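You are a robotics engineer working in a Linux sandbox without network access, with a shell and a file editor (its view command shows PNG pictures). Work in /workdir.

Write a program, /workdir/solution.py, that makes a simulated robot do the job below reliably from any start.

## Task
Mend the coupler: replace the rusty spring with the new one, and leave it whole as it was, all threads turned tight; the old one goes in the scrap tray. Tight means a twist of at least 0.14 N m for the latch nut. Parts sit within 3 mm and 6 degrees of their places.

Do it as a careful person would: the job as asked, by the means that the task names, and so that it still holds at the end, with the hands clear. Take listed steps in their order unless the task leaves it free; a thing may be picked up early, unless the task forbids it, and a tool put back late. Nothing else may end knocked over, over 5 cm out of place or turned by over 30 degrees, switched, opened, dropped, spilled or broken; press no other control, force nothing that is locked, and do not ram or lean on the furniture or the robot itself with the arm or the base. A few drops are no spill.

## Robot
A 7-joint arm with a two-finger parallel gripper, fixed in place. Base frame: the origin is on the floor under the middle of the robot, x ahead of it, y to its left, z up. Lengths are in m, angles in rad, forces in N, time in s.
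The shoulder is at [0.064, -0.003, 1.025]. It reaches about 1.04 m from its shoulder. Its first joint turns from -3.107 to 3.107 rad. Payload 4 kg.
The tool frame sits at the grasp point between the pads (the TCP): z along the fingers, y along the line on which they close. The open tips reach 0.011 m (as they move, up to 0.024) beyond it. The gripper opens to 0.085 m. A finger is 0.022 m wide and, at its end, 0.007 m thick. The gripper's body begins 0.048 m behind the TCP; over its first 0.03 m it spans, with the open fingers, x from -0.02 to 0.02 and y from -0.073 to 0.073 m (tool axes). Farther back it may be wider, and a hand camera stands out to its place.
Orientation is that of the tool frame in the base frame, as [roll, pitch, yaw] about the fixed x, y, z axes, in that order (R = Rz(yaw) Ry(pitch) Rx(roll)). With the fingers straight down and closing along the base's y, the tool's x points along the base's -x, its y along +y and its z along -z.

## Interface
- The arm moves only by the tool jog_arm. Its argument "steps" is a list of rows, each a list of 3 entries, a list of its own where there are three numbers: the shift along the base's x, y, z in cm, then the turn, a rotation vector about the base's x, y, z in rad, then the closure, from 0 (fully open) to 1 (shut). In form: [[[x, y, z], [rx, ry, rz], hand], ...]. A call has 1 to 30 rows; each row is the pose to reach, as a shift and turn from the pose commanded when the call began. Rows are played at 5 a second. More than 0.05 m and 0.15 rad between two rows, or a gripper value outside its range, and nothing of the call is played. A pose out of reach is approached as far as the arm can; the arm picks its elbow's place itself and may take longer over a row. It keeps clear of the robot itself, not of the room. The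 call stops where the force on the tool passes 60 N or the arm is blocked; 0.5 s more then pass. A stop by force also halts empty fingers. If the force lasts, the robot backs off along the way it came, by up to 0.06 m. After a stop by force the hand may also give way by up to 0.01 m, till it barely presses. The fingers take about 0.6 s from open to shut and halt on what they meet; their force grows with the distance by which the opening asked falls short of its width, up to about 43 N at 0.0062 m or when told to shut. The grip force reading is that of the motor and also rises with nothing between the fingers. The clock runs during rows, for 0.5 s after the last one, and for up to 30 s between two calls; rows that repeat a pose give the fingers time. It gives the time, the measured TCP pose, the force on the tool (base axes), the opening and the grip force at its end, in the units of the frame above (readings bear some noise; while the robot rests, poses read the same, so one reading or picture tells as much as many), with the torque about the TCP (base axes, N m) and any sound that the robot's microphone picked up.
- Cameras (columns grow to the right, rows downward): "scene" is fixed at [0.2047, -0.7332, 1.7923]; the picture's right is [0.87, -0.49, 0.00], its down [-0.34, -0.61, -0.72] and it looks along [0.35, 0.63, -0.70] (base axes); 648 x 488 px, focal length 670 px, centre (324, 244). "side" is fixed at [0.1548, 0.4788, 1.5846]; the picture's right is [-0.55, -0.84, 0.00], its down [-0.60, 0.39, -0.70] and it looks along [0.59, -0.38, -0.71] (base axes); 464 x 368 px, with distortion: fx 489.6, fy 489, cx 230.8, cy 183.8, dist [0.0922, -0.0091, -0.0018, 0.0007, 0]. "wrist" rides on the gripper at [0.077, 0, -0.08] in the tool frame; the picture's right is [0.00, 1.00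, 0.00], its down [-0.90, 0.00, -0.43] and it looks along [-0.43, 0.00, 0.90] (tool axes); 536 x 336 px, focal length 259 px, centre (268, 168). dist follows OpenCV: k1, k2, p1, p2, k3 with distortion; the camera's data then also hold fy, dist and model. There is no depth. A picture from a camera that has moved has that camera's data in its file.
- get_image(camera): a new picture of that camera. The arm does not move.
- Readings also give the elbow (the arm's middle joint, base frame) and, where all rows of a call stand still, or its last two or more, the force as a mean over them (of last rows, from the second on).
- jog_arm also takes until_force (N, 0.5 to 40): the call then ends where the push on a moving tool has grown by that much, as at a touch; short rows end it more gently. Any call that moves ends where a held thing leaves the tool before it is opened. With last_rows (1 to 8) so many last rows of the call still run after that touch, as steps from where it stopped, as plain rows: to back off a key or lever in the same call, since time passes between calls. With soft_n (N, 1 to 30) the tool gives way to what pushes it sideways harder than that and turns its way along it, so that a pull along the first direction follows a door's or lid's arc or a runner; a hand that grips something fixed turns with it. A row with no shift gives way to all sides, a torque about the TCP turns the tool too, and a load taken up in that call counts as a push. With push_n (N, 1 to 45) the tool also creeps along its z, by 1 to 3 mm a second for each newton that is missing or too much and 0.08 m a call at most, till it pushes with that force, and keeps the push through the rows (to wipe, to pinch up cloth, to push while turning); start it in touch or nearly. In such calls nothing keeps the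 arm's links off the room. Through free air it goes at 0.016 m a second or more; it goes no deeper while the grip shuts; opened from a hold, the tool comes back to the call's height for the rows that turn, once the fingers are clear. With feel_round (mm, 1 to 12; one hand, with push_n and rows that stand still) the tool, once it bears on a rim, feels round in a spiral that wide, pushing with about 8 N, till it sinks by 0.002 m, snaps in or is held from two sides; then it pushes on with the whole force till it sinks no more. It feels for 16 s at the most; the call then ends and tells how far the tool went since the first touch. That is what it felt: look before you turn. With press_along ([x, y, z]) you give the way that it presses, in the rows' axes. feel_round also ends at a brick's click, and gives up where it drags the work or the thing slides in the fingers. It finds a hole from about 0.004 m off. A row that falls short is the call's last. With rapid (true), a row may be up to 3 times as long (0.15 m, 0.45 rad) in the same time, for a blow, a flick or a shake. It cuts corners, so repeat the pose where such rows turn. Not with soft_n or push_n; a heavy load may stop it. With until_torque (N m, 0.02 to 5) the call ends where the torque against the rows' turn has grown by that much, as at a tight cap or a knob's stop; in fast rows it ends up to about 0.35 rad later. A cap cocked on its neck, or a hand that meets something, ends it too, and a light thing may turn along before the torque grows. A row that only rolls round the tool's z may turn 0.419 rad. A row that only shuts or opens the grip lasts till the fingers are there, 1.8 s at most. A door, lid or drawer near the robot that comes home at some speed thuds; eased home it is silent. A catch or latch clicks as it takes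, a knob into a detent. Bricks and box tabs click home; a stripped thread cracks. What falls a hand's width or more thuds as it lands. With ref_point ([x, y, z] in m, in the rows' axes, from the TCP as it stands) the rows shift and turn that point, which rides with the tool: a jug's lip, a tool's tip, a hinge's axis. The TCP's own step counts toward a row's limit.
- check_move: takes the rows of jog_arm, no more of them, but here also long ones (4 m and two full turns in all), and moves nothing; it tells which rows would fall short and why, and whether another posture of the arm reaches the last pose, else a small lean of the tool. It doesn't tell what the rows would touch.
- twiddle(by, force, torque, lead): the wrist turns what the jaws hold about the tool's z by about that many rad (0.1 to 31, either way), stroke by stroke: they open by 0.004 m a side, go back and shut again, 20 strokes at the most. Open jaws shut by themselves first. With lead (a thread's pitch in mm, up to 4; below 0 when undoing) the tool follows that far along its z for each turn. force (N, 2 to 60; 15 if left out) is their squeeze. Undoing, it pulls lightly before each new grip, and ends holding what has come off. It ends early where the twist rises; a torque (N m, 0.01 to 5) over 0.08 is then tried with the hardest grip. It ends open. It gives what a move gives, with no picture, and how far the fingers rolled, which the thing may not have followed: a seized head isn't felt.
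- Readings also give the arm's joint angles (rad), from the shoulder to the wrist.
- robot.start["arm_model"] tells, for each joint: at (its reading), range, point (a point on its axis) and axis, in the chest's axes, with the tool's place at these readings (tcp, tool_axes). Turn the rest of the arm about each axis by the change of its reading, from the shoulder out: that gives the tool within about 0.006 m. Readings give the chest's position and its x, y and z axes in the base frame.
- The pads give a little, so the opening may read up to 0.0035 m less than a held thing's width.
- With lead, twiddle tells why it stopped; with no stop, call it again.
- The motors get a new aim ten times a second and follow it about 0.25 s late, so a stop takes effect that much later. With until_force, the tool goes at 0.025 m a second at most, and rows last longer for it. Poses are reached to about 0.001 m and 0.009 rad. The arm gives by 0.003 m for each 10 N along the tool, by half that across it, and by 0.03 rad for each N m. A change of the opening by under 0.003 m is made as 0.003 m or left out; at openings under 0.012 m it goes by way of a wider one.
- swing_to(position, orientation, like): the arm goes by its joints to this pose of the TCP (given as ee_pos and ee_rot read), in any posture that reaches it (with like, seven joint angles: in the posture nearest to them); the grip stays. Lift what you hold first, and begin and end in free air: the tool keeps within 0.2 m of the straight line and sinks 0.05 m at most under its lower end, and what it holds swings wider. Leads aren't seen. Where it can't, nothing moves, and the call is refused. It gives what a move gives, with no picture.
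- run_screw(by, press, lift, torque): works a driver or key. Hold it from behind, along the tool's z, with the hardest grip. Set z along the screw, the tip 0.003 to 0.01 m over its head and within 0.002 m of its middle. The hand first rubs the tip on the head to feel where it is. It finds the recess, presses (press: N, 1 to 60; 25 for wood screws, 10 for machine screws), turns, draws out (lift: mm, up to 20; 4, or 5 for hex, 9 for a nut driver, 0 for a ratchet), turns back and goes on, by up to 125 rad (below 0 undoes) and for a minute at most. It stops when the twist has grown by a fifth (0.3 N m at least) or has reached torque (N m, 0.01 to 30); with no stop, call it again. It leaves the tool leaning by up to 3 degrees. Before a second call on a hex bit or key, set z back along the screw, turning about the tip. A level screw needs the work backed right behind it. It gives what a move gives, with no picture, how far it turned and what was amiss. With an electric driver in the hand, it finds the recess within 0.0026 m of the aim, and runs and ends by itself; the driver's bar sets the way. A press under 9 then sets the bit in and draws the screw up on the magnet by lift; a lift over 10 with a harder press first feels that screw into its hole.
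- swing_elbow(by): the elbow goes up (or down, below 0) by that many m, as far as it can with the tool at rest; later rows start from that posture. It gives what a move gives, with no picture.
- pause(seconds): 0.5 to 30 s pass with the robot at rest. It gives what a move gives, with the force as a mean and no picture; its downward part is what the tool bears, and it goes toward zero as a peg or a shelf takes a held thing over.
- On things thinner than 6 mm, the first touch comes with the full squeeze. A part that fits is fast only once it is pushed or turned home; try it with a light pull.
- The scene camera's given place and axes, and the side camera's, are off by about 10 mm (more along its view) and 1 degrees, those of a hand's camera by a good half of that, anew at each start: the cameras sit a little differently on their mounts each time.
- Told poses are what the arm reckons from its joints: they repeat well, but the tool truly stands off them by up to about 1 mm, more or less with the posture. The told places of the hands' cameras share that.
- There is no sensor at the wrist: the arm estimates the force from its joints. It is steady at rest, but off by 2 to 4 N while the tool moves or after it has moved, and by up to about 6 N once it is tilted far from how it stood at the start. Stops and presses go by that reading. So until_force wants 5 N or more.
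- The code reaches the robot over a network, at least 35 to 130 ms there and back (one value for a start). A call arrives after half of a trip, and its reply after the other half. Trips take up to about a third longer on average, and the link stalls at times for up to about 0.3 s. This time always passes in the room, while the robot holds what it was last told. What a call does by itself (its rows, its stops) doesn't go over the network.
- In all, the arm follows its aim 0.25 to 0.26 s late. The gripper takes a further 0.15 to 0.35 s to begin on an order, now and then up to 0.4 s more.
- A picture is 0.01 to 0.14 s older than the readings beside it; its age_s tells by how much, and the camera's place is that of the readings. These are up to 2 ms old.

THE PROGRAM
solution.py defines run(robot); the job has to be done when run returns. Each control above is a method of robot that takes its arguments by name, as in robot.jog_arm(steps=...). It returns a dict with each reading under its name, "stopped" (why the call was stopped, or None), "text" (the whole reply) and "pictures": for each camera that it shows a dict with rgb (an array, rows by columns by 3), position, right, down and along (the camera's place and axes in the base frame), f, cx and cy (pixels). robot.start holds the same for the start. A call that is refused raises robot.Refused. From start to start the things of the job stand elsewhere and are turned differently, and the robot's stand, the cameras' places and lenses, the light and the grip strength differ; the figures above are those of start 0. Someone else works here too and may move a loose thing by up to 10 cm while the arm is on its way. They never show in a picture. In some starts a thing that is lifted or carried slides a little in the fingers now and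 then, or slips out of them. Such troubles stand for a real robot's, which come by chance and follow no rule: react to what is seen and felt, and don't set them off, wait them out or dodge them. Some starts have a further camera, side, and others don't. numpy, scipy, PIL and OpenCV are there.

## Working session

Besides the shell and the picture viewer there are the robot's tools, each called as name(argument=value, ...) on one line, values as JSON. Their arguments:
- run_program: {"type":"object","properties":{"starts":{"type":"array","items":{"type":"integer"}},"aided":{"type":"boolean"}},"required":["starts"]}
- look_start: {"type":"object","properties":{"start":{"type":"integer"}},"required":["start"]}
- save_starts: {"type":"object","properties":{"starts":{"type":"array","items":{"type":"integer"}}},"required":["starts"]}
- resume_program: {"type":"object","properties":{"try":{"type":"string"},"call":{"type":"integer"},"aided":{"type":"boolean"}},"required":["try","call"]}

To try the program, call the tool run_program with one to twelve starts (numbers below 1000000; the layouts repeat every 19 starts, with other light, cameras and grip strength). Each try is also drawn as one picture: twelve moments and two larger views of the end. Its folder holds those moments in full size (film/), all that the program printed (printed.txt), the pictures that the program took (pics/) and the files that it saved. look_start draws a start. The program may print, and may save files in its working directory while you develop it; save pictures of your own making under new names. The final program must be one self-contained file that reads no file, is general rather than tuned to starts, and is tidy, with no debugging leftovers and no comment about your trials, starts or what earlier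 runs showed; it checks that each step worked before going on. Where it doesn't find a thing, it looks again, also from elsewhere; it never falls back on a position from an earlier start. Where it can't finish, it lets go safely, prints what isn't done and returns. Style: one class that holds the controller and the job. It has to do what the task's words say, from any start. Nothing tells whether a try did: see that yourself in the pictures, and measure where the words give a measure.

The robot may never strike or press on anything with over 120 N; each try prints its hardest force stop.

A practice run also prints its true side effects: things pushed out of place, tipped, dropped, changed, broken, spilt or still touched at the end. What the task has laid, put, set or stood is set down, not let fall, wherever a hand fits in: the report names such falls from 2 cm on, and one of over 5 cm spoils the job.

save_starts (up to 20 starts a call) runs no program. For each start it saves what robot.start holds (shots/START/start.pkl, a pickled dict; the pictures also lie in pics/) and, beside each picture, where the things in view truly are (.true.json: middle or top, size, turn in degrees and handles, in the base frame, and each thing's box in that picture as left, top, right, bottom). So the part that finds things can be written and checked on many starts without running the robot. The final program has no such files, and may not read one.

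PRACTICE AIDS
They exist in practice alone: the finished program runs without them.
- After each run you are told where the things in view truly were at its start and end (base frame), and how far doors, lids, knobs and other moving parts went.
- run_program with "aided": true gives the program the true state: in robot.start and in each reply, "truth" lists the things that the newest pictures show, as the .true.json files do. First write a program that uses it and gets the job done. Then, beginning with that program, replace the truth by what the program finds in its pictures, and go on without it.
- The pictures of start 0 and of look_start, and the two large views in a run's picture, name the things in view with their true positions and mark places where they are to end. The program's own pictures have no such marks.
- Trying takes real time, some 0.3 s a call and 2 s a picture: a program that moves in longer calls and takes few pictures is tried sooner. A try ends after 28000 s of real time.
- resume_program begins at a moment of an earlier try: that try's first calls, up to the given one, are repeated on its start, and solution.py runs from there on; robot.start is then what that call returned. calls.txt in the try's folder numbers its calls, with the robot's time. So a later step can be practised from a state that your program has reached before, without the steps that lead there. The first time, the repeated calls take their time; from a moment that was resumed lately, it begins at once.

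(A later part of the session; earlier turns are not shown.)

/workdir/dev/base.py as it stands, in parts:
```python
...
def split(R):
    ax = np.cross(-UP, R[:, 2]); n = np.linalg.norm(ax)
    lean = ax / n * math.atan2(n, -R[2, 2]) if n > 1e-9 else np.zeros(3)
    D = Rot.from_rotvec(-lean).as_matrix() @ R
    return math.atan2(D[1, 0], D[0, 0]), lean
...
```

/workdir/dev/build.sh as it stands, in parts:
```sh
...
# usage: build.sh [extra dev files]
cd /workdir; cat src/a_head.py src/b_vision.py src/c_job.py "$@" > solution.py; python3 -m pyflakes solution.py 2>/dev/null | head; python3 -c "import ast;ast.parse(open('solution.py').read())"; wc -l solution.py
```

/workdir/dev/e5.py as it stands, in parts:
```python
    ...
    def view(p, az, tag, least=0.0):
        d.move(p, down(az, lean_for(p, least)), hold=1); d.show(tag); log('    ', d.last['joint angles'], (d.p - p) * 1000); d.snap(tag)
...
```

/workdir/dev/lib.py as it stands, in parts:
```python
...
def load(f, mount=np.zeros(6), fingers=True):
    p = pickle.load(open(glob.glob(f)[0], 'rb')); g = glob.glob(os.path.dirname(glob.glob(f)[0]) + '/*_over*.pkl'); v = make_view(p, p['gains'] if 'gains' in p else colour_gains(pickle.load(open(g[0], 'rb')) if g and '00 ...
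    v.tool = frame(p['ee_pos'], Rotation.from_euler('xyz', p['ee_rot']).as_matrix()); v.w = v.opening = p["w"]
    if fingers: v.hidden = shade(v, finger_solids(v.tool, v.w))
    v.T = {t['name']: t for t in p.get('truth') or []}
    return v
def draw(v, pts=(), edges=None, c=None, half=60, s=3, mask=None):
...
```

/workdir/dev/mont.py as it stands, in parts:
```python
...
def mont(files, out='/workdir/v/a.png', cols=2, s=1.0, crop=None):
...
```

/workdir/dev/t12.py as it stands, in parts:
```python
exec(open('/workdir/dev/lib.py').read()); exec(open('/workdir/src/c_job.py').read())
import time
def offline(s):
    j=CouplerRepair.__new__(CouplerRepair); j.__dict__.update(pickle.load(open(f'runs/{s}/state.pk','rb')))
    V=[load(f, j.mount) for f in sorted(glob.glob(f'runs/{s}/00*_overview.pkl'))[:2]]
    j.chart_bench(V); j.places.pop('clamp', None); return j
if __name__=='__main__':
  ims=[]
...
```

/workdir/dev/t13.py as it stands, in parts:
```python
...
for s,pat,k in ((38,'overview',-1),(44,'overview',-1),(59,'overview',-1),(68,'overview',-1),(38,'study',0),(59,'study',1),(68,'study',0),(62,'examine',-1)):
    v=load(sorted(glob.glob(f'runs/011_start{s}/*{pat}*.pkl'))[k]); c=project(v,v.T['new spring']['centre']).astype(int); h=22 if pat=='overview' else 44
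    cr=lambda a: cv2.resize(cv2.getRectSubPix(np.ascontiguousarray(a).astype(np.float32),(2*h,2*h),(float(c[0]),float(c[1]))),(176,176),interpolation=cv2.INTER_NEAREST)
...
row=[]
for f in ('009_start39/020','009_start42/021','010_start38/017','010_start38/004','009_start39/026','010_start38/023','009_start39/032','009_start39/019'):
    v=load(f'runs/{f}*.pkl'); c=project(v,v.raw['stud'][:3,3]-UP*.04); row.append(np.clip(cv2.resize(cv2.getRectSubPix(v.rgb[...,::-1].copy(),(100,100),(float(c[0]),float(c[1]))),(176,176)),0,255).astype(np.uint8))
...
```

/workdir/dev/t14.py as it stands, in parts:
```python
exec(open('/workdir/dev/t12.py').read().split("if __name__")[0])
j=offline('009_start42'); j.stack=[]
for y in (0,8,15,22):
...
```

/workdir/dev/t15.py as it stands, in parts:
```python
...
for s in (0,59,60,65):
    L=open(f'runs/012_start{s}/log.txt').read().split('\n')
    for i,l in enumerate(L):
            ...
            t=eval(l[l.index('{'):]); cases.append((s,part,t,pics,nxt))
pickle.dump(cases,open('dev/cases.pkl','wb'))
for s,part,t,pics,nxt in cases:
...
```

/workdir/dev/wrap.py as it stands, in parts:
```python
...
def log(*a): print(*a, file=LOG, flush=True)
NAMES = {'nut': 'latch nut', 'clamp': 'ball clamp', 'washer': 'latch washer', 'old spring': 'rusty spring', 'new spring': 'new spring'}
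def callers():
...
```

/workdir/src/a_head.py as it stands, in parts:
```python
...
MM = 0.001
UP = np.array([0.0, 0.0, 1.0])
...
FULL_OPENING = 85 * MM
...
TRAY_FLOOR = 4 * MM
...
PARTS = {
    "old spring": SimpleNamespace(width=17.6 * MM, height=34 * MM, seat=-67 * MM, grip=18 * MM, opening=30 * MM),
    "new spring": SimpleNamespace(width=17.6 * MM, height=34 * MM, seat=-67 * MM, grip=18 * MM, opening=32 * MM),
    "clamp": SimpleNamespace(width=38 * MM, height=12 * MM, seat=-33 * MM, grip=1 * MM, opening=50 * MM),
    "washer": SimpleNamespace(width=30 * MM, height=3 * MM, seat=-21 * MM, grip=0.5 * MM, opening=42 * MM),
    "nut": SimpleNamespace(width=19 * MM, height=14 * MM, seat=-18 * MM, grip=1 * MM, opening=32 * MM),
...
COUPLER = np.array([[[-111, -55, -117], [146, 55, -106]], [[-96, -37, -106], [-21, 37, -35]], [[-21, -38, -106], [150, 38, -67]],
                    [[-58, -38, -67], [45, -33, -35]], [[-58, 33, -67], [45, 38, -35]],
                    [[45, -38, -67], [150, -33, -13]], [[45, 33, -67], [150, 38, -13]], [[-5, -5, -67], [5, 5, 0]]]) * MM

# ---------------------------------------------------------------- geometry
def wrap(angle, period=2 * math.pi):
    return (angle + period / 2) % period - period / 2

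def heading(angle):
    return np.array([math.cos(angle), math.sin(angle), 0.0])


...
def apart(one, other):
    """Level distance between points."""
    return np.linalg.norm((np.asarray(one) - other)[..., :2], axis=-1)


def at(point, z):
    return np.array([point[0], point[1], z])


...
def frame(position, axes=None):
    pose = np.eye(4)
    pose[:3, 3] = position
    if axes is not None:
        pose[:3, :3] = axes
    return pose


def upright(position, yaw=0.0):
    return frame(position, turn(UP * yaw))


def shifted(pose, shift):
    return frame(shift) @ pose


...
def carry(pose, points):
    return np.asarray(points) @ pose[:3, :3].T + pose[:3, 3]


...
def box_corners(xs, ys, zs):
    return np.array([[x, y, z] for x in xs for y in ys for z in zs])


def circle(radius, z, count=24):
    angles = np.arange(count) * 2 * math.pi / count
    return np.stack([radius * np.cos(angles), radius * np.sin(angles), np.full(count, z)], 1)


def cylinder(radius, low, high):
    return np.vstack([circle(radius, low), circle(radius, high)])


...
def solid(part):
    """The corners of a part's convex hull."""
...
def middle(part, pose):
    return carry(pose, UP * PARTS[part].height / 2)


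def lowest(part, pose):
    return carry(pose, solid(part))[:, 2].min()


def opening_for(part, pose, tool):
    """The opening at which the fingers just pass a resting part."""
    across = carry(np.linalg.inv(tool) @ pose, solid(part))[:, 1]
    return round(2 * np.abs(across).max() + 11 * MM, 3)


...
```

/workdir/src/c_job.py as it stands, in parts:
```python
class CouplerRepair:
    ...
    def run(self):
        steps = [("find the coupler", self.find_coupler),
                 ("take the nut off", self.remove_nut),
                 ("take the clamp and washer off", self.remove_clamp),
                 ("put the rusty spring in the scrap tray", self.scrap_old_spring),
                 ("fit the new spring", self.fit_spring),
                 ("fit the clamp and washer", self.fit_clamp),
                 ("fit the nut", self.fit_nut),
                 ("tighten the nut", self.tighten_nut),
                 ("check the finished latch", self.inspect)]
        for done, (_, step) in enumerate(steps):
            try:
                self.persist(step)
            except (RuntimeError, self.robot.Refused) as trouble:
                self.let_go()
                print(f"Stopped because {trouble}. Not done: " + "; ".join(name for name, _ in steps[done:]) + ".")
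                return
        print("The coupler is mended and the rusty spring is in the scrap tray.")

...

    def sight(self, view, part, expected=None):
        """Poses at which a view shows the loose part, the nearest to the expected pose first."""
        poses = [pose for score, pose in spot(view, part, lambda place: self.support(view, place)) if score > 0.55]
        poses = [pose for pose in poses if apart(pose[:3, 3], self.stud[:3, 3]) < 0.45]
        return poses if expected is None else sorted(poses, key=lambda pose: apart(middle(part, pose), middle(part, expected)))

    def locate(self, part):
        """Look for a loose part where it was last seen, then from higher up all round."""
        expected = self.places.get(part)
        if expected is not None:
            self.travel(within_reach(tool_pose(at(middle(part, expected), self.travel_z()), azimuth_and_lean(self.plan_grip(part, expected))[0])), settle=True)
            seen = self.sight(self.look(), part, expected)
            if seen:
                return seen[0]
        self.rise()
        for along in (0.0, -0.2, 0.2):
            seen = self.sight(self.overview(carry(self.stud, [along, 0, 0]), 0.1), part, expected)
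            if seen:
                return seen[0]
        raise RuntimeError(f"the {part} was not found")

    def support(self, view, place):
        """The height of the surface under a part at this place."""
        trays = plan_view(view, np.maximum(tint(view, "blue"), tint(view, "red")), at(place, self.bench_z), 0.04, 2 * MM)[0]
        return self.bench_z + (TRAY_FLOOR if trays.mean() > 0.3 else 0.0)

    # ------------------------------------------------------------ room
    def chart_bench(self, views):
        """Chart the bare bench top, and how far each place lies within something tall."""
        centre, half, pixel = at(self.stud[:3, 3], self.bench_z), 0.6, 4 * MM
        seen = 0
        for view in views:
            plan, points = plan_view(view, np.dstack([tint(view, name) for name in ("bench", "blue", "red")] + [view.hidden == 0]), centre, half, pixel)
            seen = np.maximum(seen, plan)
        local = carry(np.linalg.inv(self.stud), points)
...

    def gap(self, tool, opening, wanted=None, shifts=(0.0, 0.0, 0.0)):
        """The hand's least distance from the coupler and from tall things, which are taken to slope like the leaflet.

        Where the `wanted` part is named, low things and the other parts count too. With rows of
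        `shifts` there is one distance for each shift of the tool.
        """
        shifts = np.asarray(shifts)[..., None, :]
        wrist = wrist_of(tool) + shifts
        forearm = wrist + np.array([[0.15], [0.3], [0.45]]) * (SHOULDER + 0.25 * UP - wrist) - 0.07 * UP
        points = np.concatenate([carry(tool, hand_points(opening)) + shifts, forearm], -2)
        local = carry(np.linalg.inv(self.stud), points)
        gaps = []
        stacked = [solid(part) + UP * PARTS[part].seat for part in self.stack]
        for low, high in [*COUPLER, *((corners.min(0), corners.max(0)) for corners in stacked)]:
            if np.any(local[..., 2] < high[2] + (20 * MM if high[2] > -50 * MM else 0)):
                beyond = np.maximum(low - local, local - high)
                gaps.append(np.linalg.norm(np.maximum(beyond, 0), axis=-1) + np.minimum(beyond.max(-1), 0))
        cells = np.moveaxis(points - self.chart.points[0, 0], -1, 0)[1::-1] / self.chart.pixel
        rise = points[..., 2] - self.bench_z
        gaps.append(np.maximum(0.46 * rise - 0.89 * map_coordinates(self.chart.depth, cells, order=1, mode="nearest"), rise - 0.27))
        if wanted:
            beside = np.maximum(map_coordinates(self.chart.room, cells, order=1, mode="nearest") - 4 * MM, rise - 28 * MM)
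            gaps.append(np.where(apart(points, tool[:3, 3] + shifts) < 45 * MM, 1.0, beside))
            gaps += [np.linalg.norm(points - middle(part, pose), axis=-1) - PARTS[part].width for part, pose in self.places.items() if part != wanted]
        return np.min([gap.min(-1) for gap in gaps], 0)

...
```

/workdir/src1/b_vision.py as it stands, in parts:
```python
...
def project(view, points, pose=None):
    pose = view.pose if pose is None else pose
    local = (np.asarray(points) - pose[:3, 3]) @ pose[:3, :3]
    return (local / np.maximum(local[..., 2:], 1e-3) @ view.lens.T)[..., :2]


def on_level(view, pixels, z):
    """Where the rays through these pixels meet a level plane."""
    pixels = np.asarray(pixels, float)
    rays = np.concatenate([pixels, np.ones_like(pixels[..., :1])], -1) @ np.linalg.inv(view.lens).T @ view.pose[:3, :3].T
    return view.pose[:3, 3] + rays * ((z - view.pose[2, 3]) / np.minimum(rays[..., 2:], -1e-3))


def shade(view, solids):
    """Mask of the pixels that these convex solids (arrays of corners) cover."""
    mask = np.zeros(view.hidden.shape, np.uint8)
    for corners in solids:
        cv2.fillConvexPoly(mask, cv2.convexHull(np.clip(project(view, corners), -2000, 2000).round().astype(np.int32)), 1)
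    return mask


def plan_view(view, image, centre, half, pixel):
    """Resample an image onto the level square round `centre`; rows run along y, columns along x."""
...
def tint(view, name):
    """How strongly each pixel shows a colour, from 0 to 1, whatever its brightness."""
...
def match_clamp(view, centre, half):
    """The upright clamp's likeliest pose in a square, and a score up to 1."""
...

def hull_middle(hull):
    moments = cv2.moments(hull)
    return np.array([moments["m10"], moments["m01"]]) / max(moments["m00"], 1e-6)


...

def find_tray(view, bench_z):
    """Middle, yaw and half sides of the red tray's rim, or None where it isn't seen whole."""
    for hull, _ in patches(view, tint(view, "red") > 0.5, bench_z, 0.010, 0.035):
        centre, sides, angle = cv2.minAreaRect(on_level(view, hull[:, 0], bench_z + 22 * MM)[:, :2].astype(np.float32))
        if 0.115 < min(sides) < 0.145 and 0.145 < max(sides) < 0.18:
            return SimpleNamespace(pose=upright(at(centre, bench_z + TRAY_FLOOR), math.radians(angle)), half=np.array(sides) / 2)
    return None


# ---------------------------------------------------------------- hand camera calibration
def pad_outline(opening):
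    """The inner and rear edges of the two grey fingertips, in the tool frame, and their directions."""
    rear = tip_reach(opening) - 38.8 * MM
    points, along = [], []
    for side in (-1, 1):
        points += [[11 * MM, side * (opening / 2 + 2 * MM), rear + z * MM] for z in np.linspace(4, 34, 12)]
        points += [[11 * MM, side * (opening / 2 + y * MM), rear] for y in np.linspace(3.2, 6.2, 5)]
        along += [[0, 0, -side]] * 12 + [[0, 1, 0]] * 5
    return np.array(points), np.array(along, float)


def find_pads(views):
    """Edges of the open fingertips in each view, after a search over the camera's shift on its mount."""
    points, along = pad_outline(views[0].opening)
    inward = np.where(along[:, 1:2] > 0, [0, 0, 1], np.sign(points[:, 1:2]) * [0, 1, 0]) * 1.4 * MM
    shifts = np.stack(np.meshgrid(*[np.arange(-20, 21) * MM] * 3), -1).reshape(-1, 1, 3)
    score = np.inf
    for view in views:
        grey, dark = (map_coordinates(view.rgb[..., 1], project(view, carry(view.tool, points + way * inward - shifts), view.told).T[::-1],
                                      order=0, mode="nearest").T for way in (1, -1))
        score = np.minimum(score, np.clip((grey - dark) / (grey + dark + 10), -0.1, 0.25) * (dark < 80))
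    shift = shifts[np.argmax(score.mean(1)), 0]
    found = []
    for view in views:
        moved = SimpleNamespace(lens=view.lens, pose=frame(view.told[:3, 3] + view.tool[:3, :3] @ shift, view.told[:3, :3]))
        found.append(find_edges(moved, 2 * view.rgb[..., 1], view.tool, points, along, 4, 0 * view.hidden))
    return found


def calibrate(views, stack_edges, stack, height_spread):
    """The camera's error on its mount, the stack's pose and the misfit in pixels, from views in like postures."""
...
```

View /workdir/v/a.png

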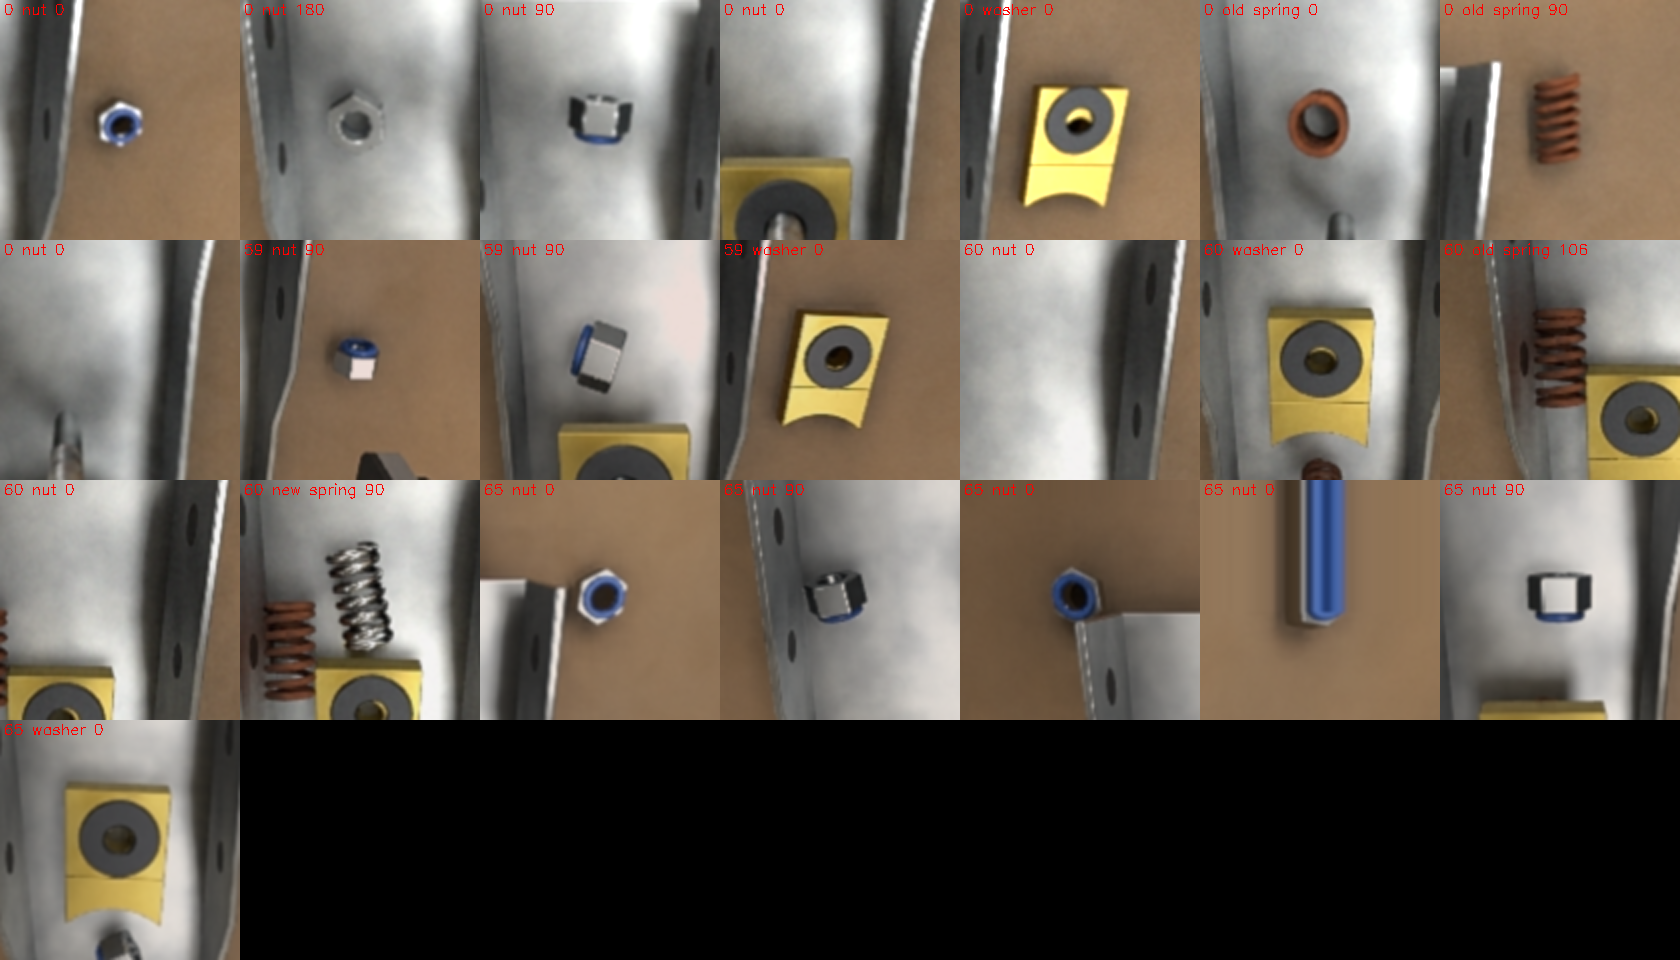

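```bash
cd /workdir && python3 - <<'EOF'
b = open('src/b_vision.py').read()
def swap(start, end, new):
    global b
    i = b.index(start); k = b.index(end, i)
    b = b[:i] + new + b[k:]
swap('def hull_middle', '# ---------------------------------------------------------------- hand camera calibration', '''def find_tray(view, bench_z):
    """Middle, yaw and half sides of the red tray's rim, or None where it isn't seen whole."""
    for contour in cv2.findContours((tint(view, "red") > 0.5).astype(np.uint8), cv2.RETR_EXTERNAL, cv2.CHAIN_APPROX_SIMPLE)[0]:
        centre, sides, angle = cv2.minAreaRect(on_level(view, contour[:, 0], bench_z + 22 * MM)[:, :2].astype(np.float32))
        if 0.115 < min(sides) < 0.145 and 0.145 < max(sides) < 0.18:
            return SimpleNamespace(pose=upright(at(centre, bench_z + TRAY_FLOOR), math.radians(angle)), half=np.array(sides) / 2)
    return None


def pixels_per_metre(view, point):
    return view.lens[0, 0] / max((point - view.pose[:3, 3]) @ view.pose[:3, 2], 0.05)


def edge_field(rgb):
    """The edges of a picture as cosine and sine of twice their angle, and as a strength that levels off at 1."""
    gx, gy = (cv2.Sobel(rgb, cv2.CV_32F, *order) / 8 for order in ((1, 0), (0, 1)))
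    xx, yy, xy = (gx * gx).mean(2), (gy * gy).mean(2), (gx * gy).mean(2)
    return np.dstack([xx - yy, 2 * xy, xx + yy]) / (xx + yy + (1.5 + 0.025 * rgb.mean(2)) ** 2)[..., None]


def cues(view, part, steel, scale):
    """The layers in which a part is matched, and a map of where to try that; `steel` masks the coupler."""
    edges = edge_field(view.rgb) * (view.hidden == 0)[..., None]
    mean = cv2.GaussianBlur(edges, (0, 0), 6 * MM * scale)
    knotty = mean[..., 2] - np.hypot(mean[..., 0], mean[..., 1])
    if part in ("nut", "washer"):
        return np.dstack([edges[..., :2], tint(view, "blue")]), knotty
    if part == "new spring":
        green = view.rgb[..., 1]
        rough = cv2.morphologyEx(green, cv2.MORPH_GRADIENT, np.ones((3, 3))) / (cv2.blur(green, (5, 5)) + 20)
        plain = cv2.dilate(np.maximum(tint(view, "rust"), tint(view, "brass")), np.ones((3, 3))) * (steel > 0)
        layer = np.where(steel > 0, np.clip((rough - 0.1) / 0.15, 0, 1) * (view.hidden == 0) * (1 - plain), tint(view, "grey"))
    else:
        layer = tint(view, "rust" if part == "old spring" else "brass")
    size = 2 * round(1.6 * MM * scale) + 1
    layer = cv2.morphologyEx(layer.astype(np.float32), cv2.MORPH_CLOSE, np.ones((size, size)))
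    return layer[..., None], np.minimum(cv2.GaussianBlur(layer, (0, 0), 6 * MM * scale), knotty)


def template(view, part, pose, corner, size):
    """Weights on the layers of `cues` for a part at this pose, in a square of the picture, and the score without any cue."""
    canvas = np.zeros((size, size, 3), np.uint8)

    def fill(points, colour):
        pixels = cv2.convexHull((16 * (project(view, carry(pose, points)) - corner)).round().astype(np.int32))
        cv2.fillConvexPoly(canvas, pixels, colour, cv2.LINE_AA, 4)

    fill(solid(part), (255, 255, 255))
    inside = canvas[..., 0] > 200
    if "spring" in part:
        away = distance_transform_edt(~inside) / pixels_per_metre(view, pose[:3, 3])
        ring = (away > MM) & (away < 7 * MM)
        return (inside / max(inside.sum(), 1) - ring / max(ring.sum(), 1))[..., None], 0.0
    eye = carry(np.linalg.inv(pose), view.pose[:3, 3])
    height = PARTS[part].height
    if part == "nut":
        canvas[:] = 0
        hexagon, collar = solid(part)[:12], cylinder(8 * MM, 10.8 * MM, height)
        fill(collar, (0, 0, 255))
        fill(hexagon, (255, 255, 255))
        for k in range(6):
            if eye @ heading((k + 0.5) * math.pi / 3) > 9.5 * MM:
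                fill(hexagon[[k, (k + 1) % 6, k + 6, (k + 1) % 6 + 6]], (60 + 50 * (k % 3),) * 3)
        if eye[2] > 10.8 * MM:
            fill(collar, (0, 0, 255))
    if not 0 < eye[2] < height:
        fill(circle(5.7 * MM, height * (eye[2] > 0)), (0, 0, 0))
    picture = cv2.GaussianBlur(canvas.astype(np.float32), (0, 0), 0.6)
    edges = edge_field(picture / 8)
    blue = (picture[..., 2] - picture[..., 0]) / 255
    weight = 0.8 / max(inside.sum(), 1)
    return np.dstack([1.4 * edges[..., :2] / max(edges[..., 2].sum(), 1), weight * (3 * blue - inside)]), -weight * blue.sum()


def match(view, layers, part, poses, reach):
    """Of these poses, each slid on its level by up to `reach`, the one that suits the layers best, and a score up to about 1."""
    centre = middle(part, poses[0])
    if part == "clamp":
        return match_clamp(view, at(centre, poses[0][2, 3]), 0.06 + reach)
    scale = pixels_per_metre(view, centre)
    half, margin = math.ceil(0.032 * scale), math.ceil(reach * scale)
    corner = project(view, centre).round() - half
    size = 2 * (half + margin) + 1
    window = cv2.warpAffine(layers.astype(np.float32), np.hstack([np.eye(2), margin - corner[:, None]]), (size, size))
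    best = (-math.inf, None)
    for pose in poses:
        weights, base = template(view, part, pose, corner, 2 * half + 1)
        _, score, _, shift = cv2.minMaxLoc(cv2.matchTemplate(window, weights.astype(np.float32), cv2.TM_CCORR))
        place = middle(part, pose)
        found = shifted(pose, on_level(view, project(view, place) + shift - margin, place[2]) - place)
        best = max(best, (score + base, found), key=lambda item: item[0])
    return best[1], best[0]


def peaks(image, spacing, least):
    """Pixels at which an image is highest within `spacing` pixels, highest first."""
    size = 2 * int(spacing) + 1
    rows, columns = np.nonzero((image >= cv2.dilate(image, np.ones((size, size)))) & (image > least))
    return np.column_stack([columns, rows])[np.argsort(-image[rows, columns])]


''')
open('src/b_vision.py', 'w').write(b)
a = open('src/a_head.py').read()
a = a.replace('''def opening_for(part''', '''def resting_poses(part, place):
    """The ways in which a part can rest on a level surface, with its middle over this place."""
    ways = [(0.0, 0.0)]
    if "spring" in part:
        ways += [(math.pi / 2, yaw) for yaw in np.arange(18) * math.pi / 18]
    if part == "nut":
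        ways = [(pitch, yaw) for pitch in (0.0, math.pi) for yaw in np.arange(4) * math.pi / 12]
        ways += [(math.pi / 2, yaw) for yaw in np.arange(24) * math.pi / 12]
    poses = [frame(np.zeros(3), Rotation.from_euler("zyz", [math.pi / 2, pitch, yaw]).as_matrix()) for pitch, yaw in ways]
    return [shifted(pose, place - at(middle(part, pose), lowest(part, pose))) for pose in poses]


def opening_for(part''').replace("return round(2 * np.abs(across).max() + 11 * MM, 3)", "return min(round(2 * np.abs(across).max() + 11 * MM, 3), FULL_OPENING)")
a = a.replace('''

# ---------------------------------------------------------------- geometry''', '''# Where a part can come to rest on the coupler (mm): from x, to x, half width, level. These are the cup, the channel and the base plate.
LEDGES = np.array([[-80, -36, 22, -58], [-21, 150, 33, -67], [-111, 146, 55, -106]]) * MM


# ---------------------------------------------------------------- geometry''', 1)
open('src/a_head.py', 'w').write(a)
c = open('src/c_job.py').read()
i = c.index('    def sight('); k = c.index('    def locate(')
c = c[:i] + '''    def sight(self, view, part):
        """The pose at which a view most likely shows the loose part, and a score up to about 1."""
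        covers = [shade(view, [carry(self.stud, box_corners(*box.T)) for box in boxes]) for boxes in (COUPLER, COUPLER[1:], COUPLER[3:])]
        scale = pixels_per_metre(view, on_level(view, view.lens[:2, 2], self.bench_z + 0.02))
        layers, likely = cues(view, part, covers[0], scale)
        others = [middle(other, pose) for other, pose in self.places.items() if other != part] + [self.stud[:3, 3]]
        found = []
        for pixel in peaks(likely, 6 * MM * scale, 0.05):
            place = self.support(view, pixel, covers)
            if place is not None and len(found) < 14 and apart(others, place).min() > 12 * MM:
                pose, score = match(view, layers, part, resting_poses(part, place), 10 * MM)
                found.append((score * (apart(others, middle(part, pose)).min() > 12 * MM), pose))
        score, pose = max(found, key=lambda item: item[0], default=(0.0, None))
        return pose, score

    def support(self, view, pixel, covers):
        """The point on the surface under a part that shows at this pixel, or None where none can rest."""
        on_coupler, on_body, on_wall = (cover[pixel[1], pixel[0]] for cover in covers)
        for (start, end, half, level), hidden in zip(LEDGES, (False, False, on_body)):
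            place = on_level(view, pixel, self.stud[2, 3] + level + 9 * MM) - 9 * MM * UP
            x, y, _ = carry(np.linalg.inv(self.stud), place)
            if start < x < end and abs(y) < half and not hidden:
                return place
        place = on_level(view, pixel, self.bench_z + 10 * MM) - 10 * MM * UP
        if on_body or apart(place, self.stud[:3, 3]) > 0.45 or self.charted(self.chart.depth, place[None])[0] > 4 * MM:
            return None
        trays = plan_view(view, np.maximum(tint(view, "blue"), tint(view, "red")), place, 0.04, 4 * MM)[0]
        return place + UP * TRAY_FLOOR * (trays.mean() > 0.3)

''' + c[k:]
i = c.index('    def support(self, view, place)'); k = c.index('    # ------------------------------------------------------------ room')
c = c[:i] + c[k:]
c = c.replace('''    def gap(self, tool''', '''    def charted(self, layer, points):
        cells = np.moveaxis(points - self.chart.points[0, 0], -1, 0)[1::-1] / self.chart.pixel
        return map_coordinates(layer, cells, order=1, mode="nearest")

    def gap(self, tool''').replace('''        cells = np.moveaxis(points - self.chart.points[0, 0], -1, 0)[1::-1] / self.chart.pixel
        rise =''', '        rise =').replace('map_coordinates(self.chart.depth, cells, order=1, mode="nearest")', 'self.charted(self.chart.depth, points)').replace('map_coordinates(self.chart.room, cells, order=1, mode="nearest")', 'self.charted(self.chart.room, points)')
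open('src/c_job.py', 'w').write(c)
EOF
cat > dev/t16.py <<'EOF'
exec(open('/workdir/dev/t12.py').read().split("if __name__")[0])
NAMES = {'nut': 'latch nut', 'clamp': 'ball clamp', 'washer': 'latch washer', 'old spring': 'rusty spring', 'new spring': 'new spring'}
part=sys.argv[1]; ims=[]
def one(j,f,t,T):
    v=load(f)
    j.places={p:upright(np.array(T[n]['centre'])-UP*PARTS[p].height/2) for p,n in NAMES.items() if n in T and p!=part and (p,part)!=('washer','clamp')}
    t0=time.time(); pose,sc=j.sight(v,part); c=np.array(t['centre']); px=project(v,c); vis=8<px[0]<528 and 8<px[1]<328 and not v.hidden[int(px[1]),int(px[0])]
    err=apart(carry(pose,[-.0095*(part=='clamp'),0,PARTS[part].height/2]),c)*1000 if pose is not None else 999
    tl=math.degrees(math.acos(np.clip(pose[2,2],-1,1))) if pose is not None else -1
    ob=math.degrees(math.atan2(apart(c,v.pose[:3,3]),v.pose[2,3]-c[2]))
    if pose is not None and (err>6 and sc>.3 or abs(tl-t['tilt'])>30 and err<8 or '-a' in sys.argv and err<8):
        im=draw(v,project(v,carry(pose,solid(part))),half=40,s=2); cv2.putText(im,f[7:24]+' %.2f'%sc,(0,12),0,.35,(0,255,0)); ims.append(im)
    return ('%.2f:%.0f%s@%.0f'%(sc,err,'' if abs(tl-t['tilt'])<30 else 'T',ob) if err<8 else 'x%.2f%s'%(sc,'(miss@%.0f)'%ob if vis else ''))
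J={}
for s,p,t,pics,nxt in pickle.load(open('dev/cases.pkl','rb')):
    if p!=part: continue
    j=J.get(s) or J.setdefault(s,offline(f'012_start{s}')); j.stack=[]; T={}
    for x in pics+nxt: T.update(load(f'runs/012_start{s}/{x}.pkl').T)
    print(s,(carry(np.linalg.inv(j.stud),t['centre'])*1000).round(),t['tilt'],*[one(j,f'runs/012_start{s}/{x}.pkl',t,T) for x in pics+nxt])
if part=='new spring':
  for s in (38,44,58,59,60,62,65,68):
    j=offline(f'011_start{s}'); j.stack=[]; fs=sorted(glob.glob(f'runs/011_start{s}/*.pkl')); out=[]
    for f in fs[:2]+fs[4:6]+fs[9:11]+fs[-5:]:
        v=load(f)
        if 'new spring' in v.T and not v.raw['held']: out.append(one(j,f,v.T['new spring'],v.T))
    print(s,*out)
if part in ('nut','clamp'):
  for r,ns in (('009_start39',(21,27)),('009_start42',(22,28)),('010_start38',(18,24))):
    j=offline(r.replace('010','009')); n=ns[part=='nut']; out=[]
    for k in (n,n+1,n+2):
        f=glob.glob(f'runs/{r}/{k:03d}*.pkl')[0]; v=load(f)
        if NAMES[part] in v.T and not v.raw['held']: out.append(one(j,f,v.T[NAMES[part]],v.T))
    print(r,*out)
if ims: mont(ims[:40],cols=10)
EOF
python3 dev/t16.py "new spring"; python3 dev/t16.py "old spring";  python3 dev/t16.py clamp; python3 dev/t16.py nut
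```

```text
60 [102.   3. -58.] 90 0.89:0@14 x0.41 x0.45
38 0.90:6@27 0.87:7@36 0.92:1@25 0.93:1@39 0.89:1@19 0.89:1@29 x0.60(miss@32) x0.64(miss@20) 0.58:1@17 x0.56(miss@18) 0.58:3@19
44 0.87:6@26 0.94:4@31 0.94:0@18 0.94:1@28 0.85:1@18 0.88:1@27 x0.61(miss@18) 0.62:3@18 0.64:1@17 x0.62(miss@18) 0.60:1@18
58 0.87:8@27 x0.85(miss@29) 0.96:2@18 x0.47 x0.62 0.62:2@19 0.55:3@31 0.68:2@4
59 x0.51 0.88:5@25 0.91:1@19 0.92:1@28 0.83:2@19 0.83:1@29 x0.58(miss@23) x0.59(miss@12) 0.56:3@17 0.60:3@19 x0.74(miss@17)
60 x0.57(miss@29) 0.88:4@28 0.93:0@20 0.93:2@26 0.85:0@19 0.68:3@14 0.68:5@17 0.74:2@18 0.67:1@19 0.69:2@19
62 x0.89(miss@26) x0.88(miss@27) 0.89:1@20 0.93:1@30 0.81:1@20 0.86:1@30 x0.64(miss@29) x0.64(miss@25) 0.52:5T@25 x0.58(miss@32) 0.59:1@7
65 x0.87(miss@26) x0.88(miss@28) 0.87:2@21 0.92:1@32 0.84:2@21 0.87:1@32 x0.57 0.67:2@18 0.63:1@20 0.62:1@21 0.63:1@21
68 0.92:5@26 0.91:6@29 0.95:1@18 0.94:1@28 0.88:1@18 0.88:1@29 x0.57(miss@20) x0.54(miss@21) 0.50:4@17 0.53:4@17 0.51:5@17
0 [ 38.   6. -49.] 0 0.81:1@31 0.60:0@6 x0.12
0 [ 130.  -88. -107.] 90 0.85:1@20 x0.08 x0.12 0.66:3@17 0.79:2@18
60 [ 84.  27. -54.] 106 0.77:1@22 x0.41 x0.00
0 [  83.  -96. -110.] 0 0.76:1@26 0.60:2@22 x0.00 0.65:3@13 0.80:2@18
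59 [  64. -100. -110.] 0 0.87:1@29 0.76:1@23 x0.00 0.83:3@17 0.89:1@16
60 [ 49.   1. -61.] 0 0.85:2@29 0.86:1@2 x0.00 0.85:2@29 0.86:1@2
65 [ 81.   0. -60.] 0 0.88:0@22 0.72:1@4 x0.00 0.88:1@23 0.71:1@4
009_start39 0.88:3@20 0.82:3@34 0.77:4@40
009_start42 0.86:2@20 0.83:1@33 0.79:0@39
010_start38 0.90:1@20 0.85:1@34 0.81:2@40
0 [  68.  -84. -109.] 0 0.67:1@26 0.93:1@20 x0.35 x0.53(miss@11) 0.86:1@18
0 [ 97.  12. -59.] 180 0.52:1@15 x0.51 x0.36
0 [111.  -3. -56.] 90 0.71:0@11 x0.48 x0.33
0 [ 17. -22. -98.] 0 x0.36(miss@30) x0.47(miss@11) x0.35
0 [ 17. -22. -98.] 0 x0.32(miss@30) x0.45(miss@11) x0.41
59 [  38.  -92. -106.] 90 0.58:1@31 0.70:1@22 x0.48 0.62:1T@15 0.61:2@17
59 [ 33.   8. -56.] 90 0.77:2@31 0.84:1@7 x0.47
60 [ 95. -25. -99.] 0 x0.31(miss@15) x0.43 x0.37
60 [ 95. -25. -99.] 0 x0.31(miss@15) x0.50 x0.38
65 [ 140.  -75. -109.] 0 0.87:1@17 x0.46 x0.39 x0.81(miss@20) 0.80:2@21
65 [101.  22. -56.] 90 0.65:2@19 x0.40 x0.40
65 [ 154.   63. -109.] 0 0.85:2@16 x0.50 x0.39 x0.52(miss@20) 0.74:1@21
65 [ 192. -147. -109.] 0 x0.44 x0.46 x0.38 x0.77(miss@29) 0.81:1@21
65 [ 45.  -6. -56.] 90 0.65:0@32 0.71:1@7 x0.41
009_start39 0.90:2@19 0.93:2@31 0.90:2@36
009_start42 0.85:3@18 0.99:1@30 0.97:1@36
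010_start38 0.90:0@18 0.97:0@31 0.89:1@37
```

```bash
cd /workdir && python3 dev/t16.py "new spring" >/dev/null; cp v/a.png v/b.png; python3 dev/t16.py nut > /dev/null; python3 -c "
import cv2,numpy as np
cv2.imwrite('v/a.png',np.vstack([cv2.imread('v/b.png')[:480],cv2.imread('v/a.png')[:480]]))"
```

```text
(no output)
```

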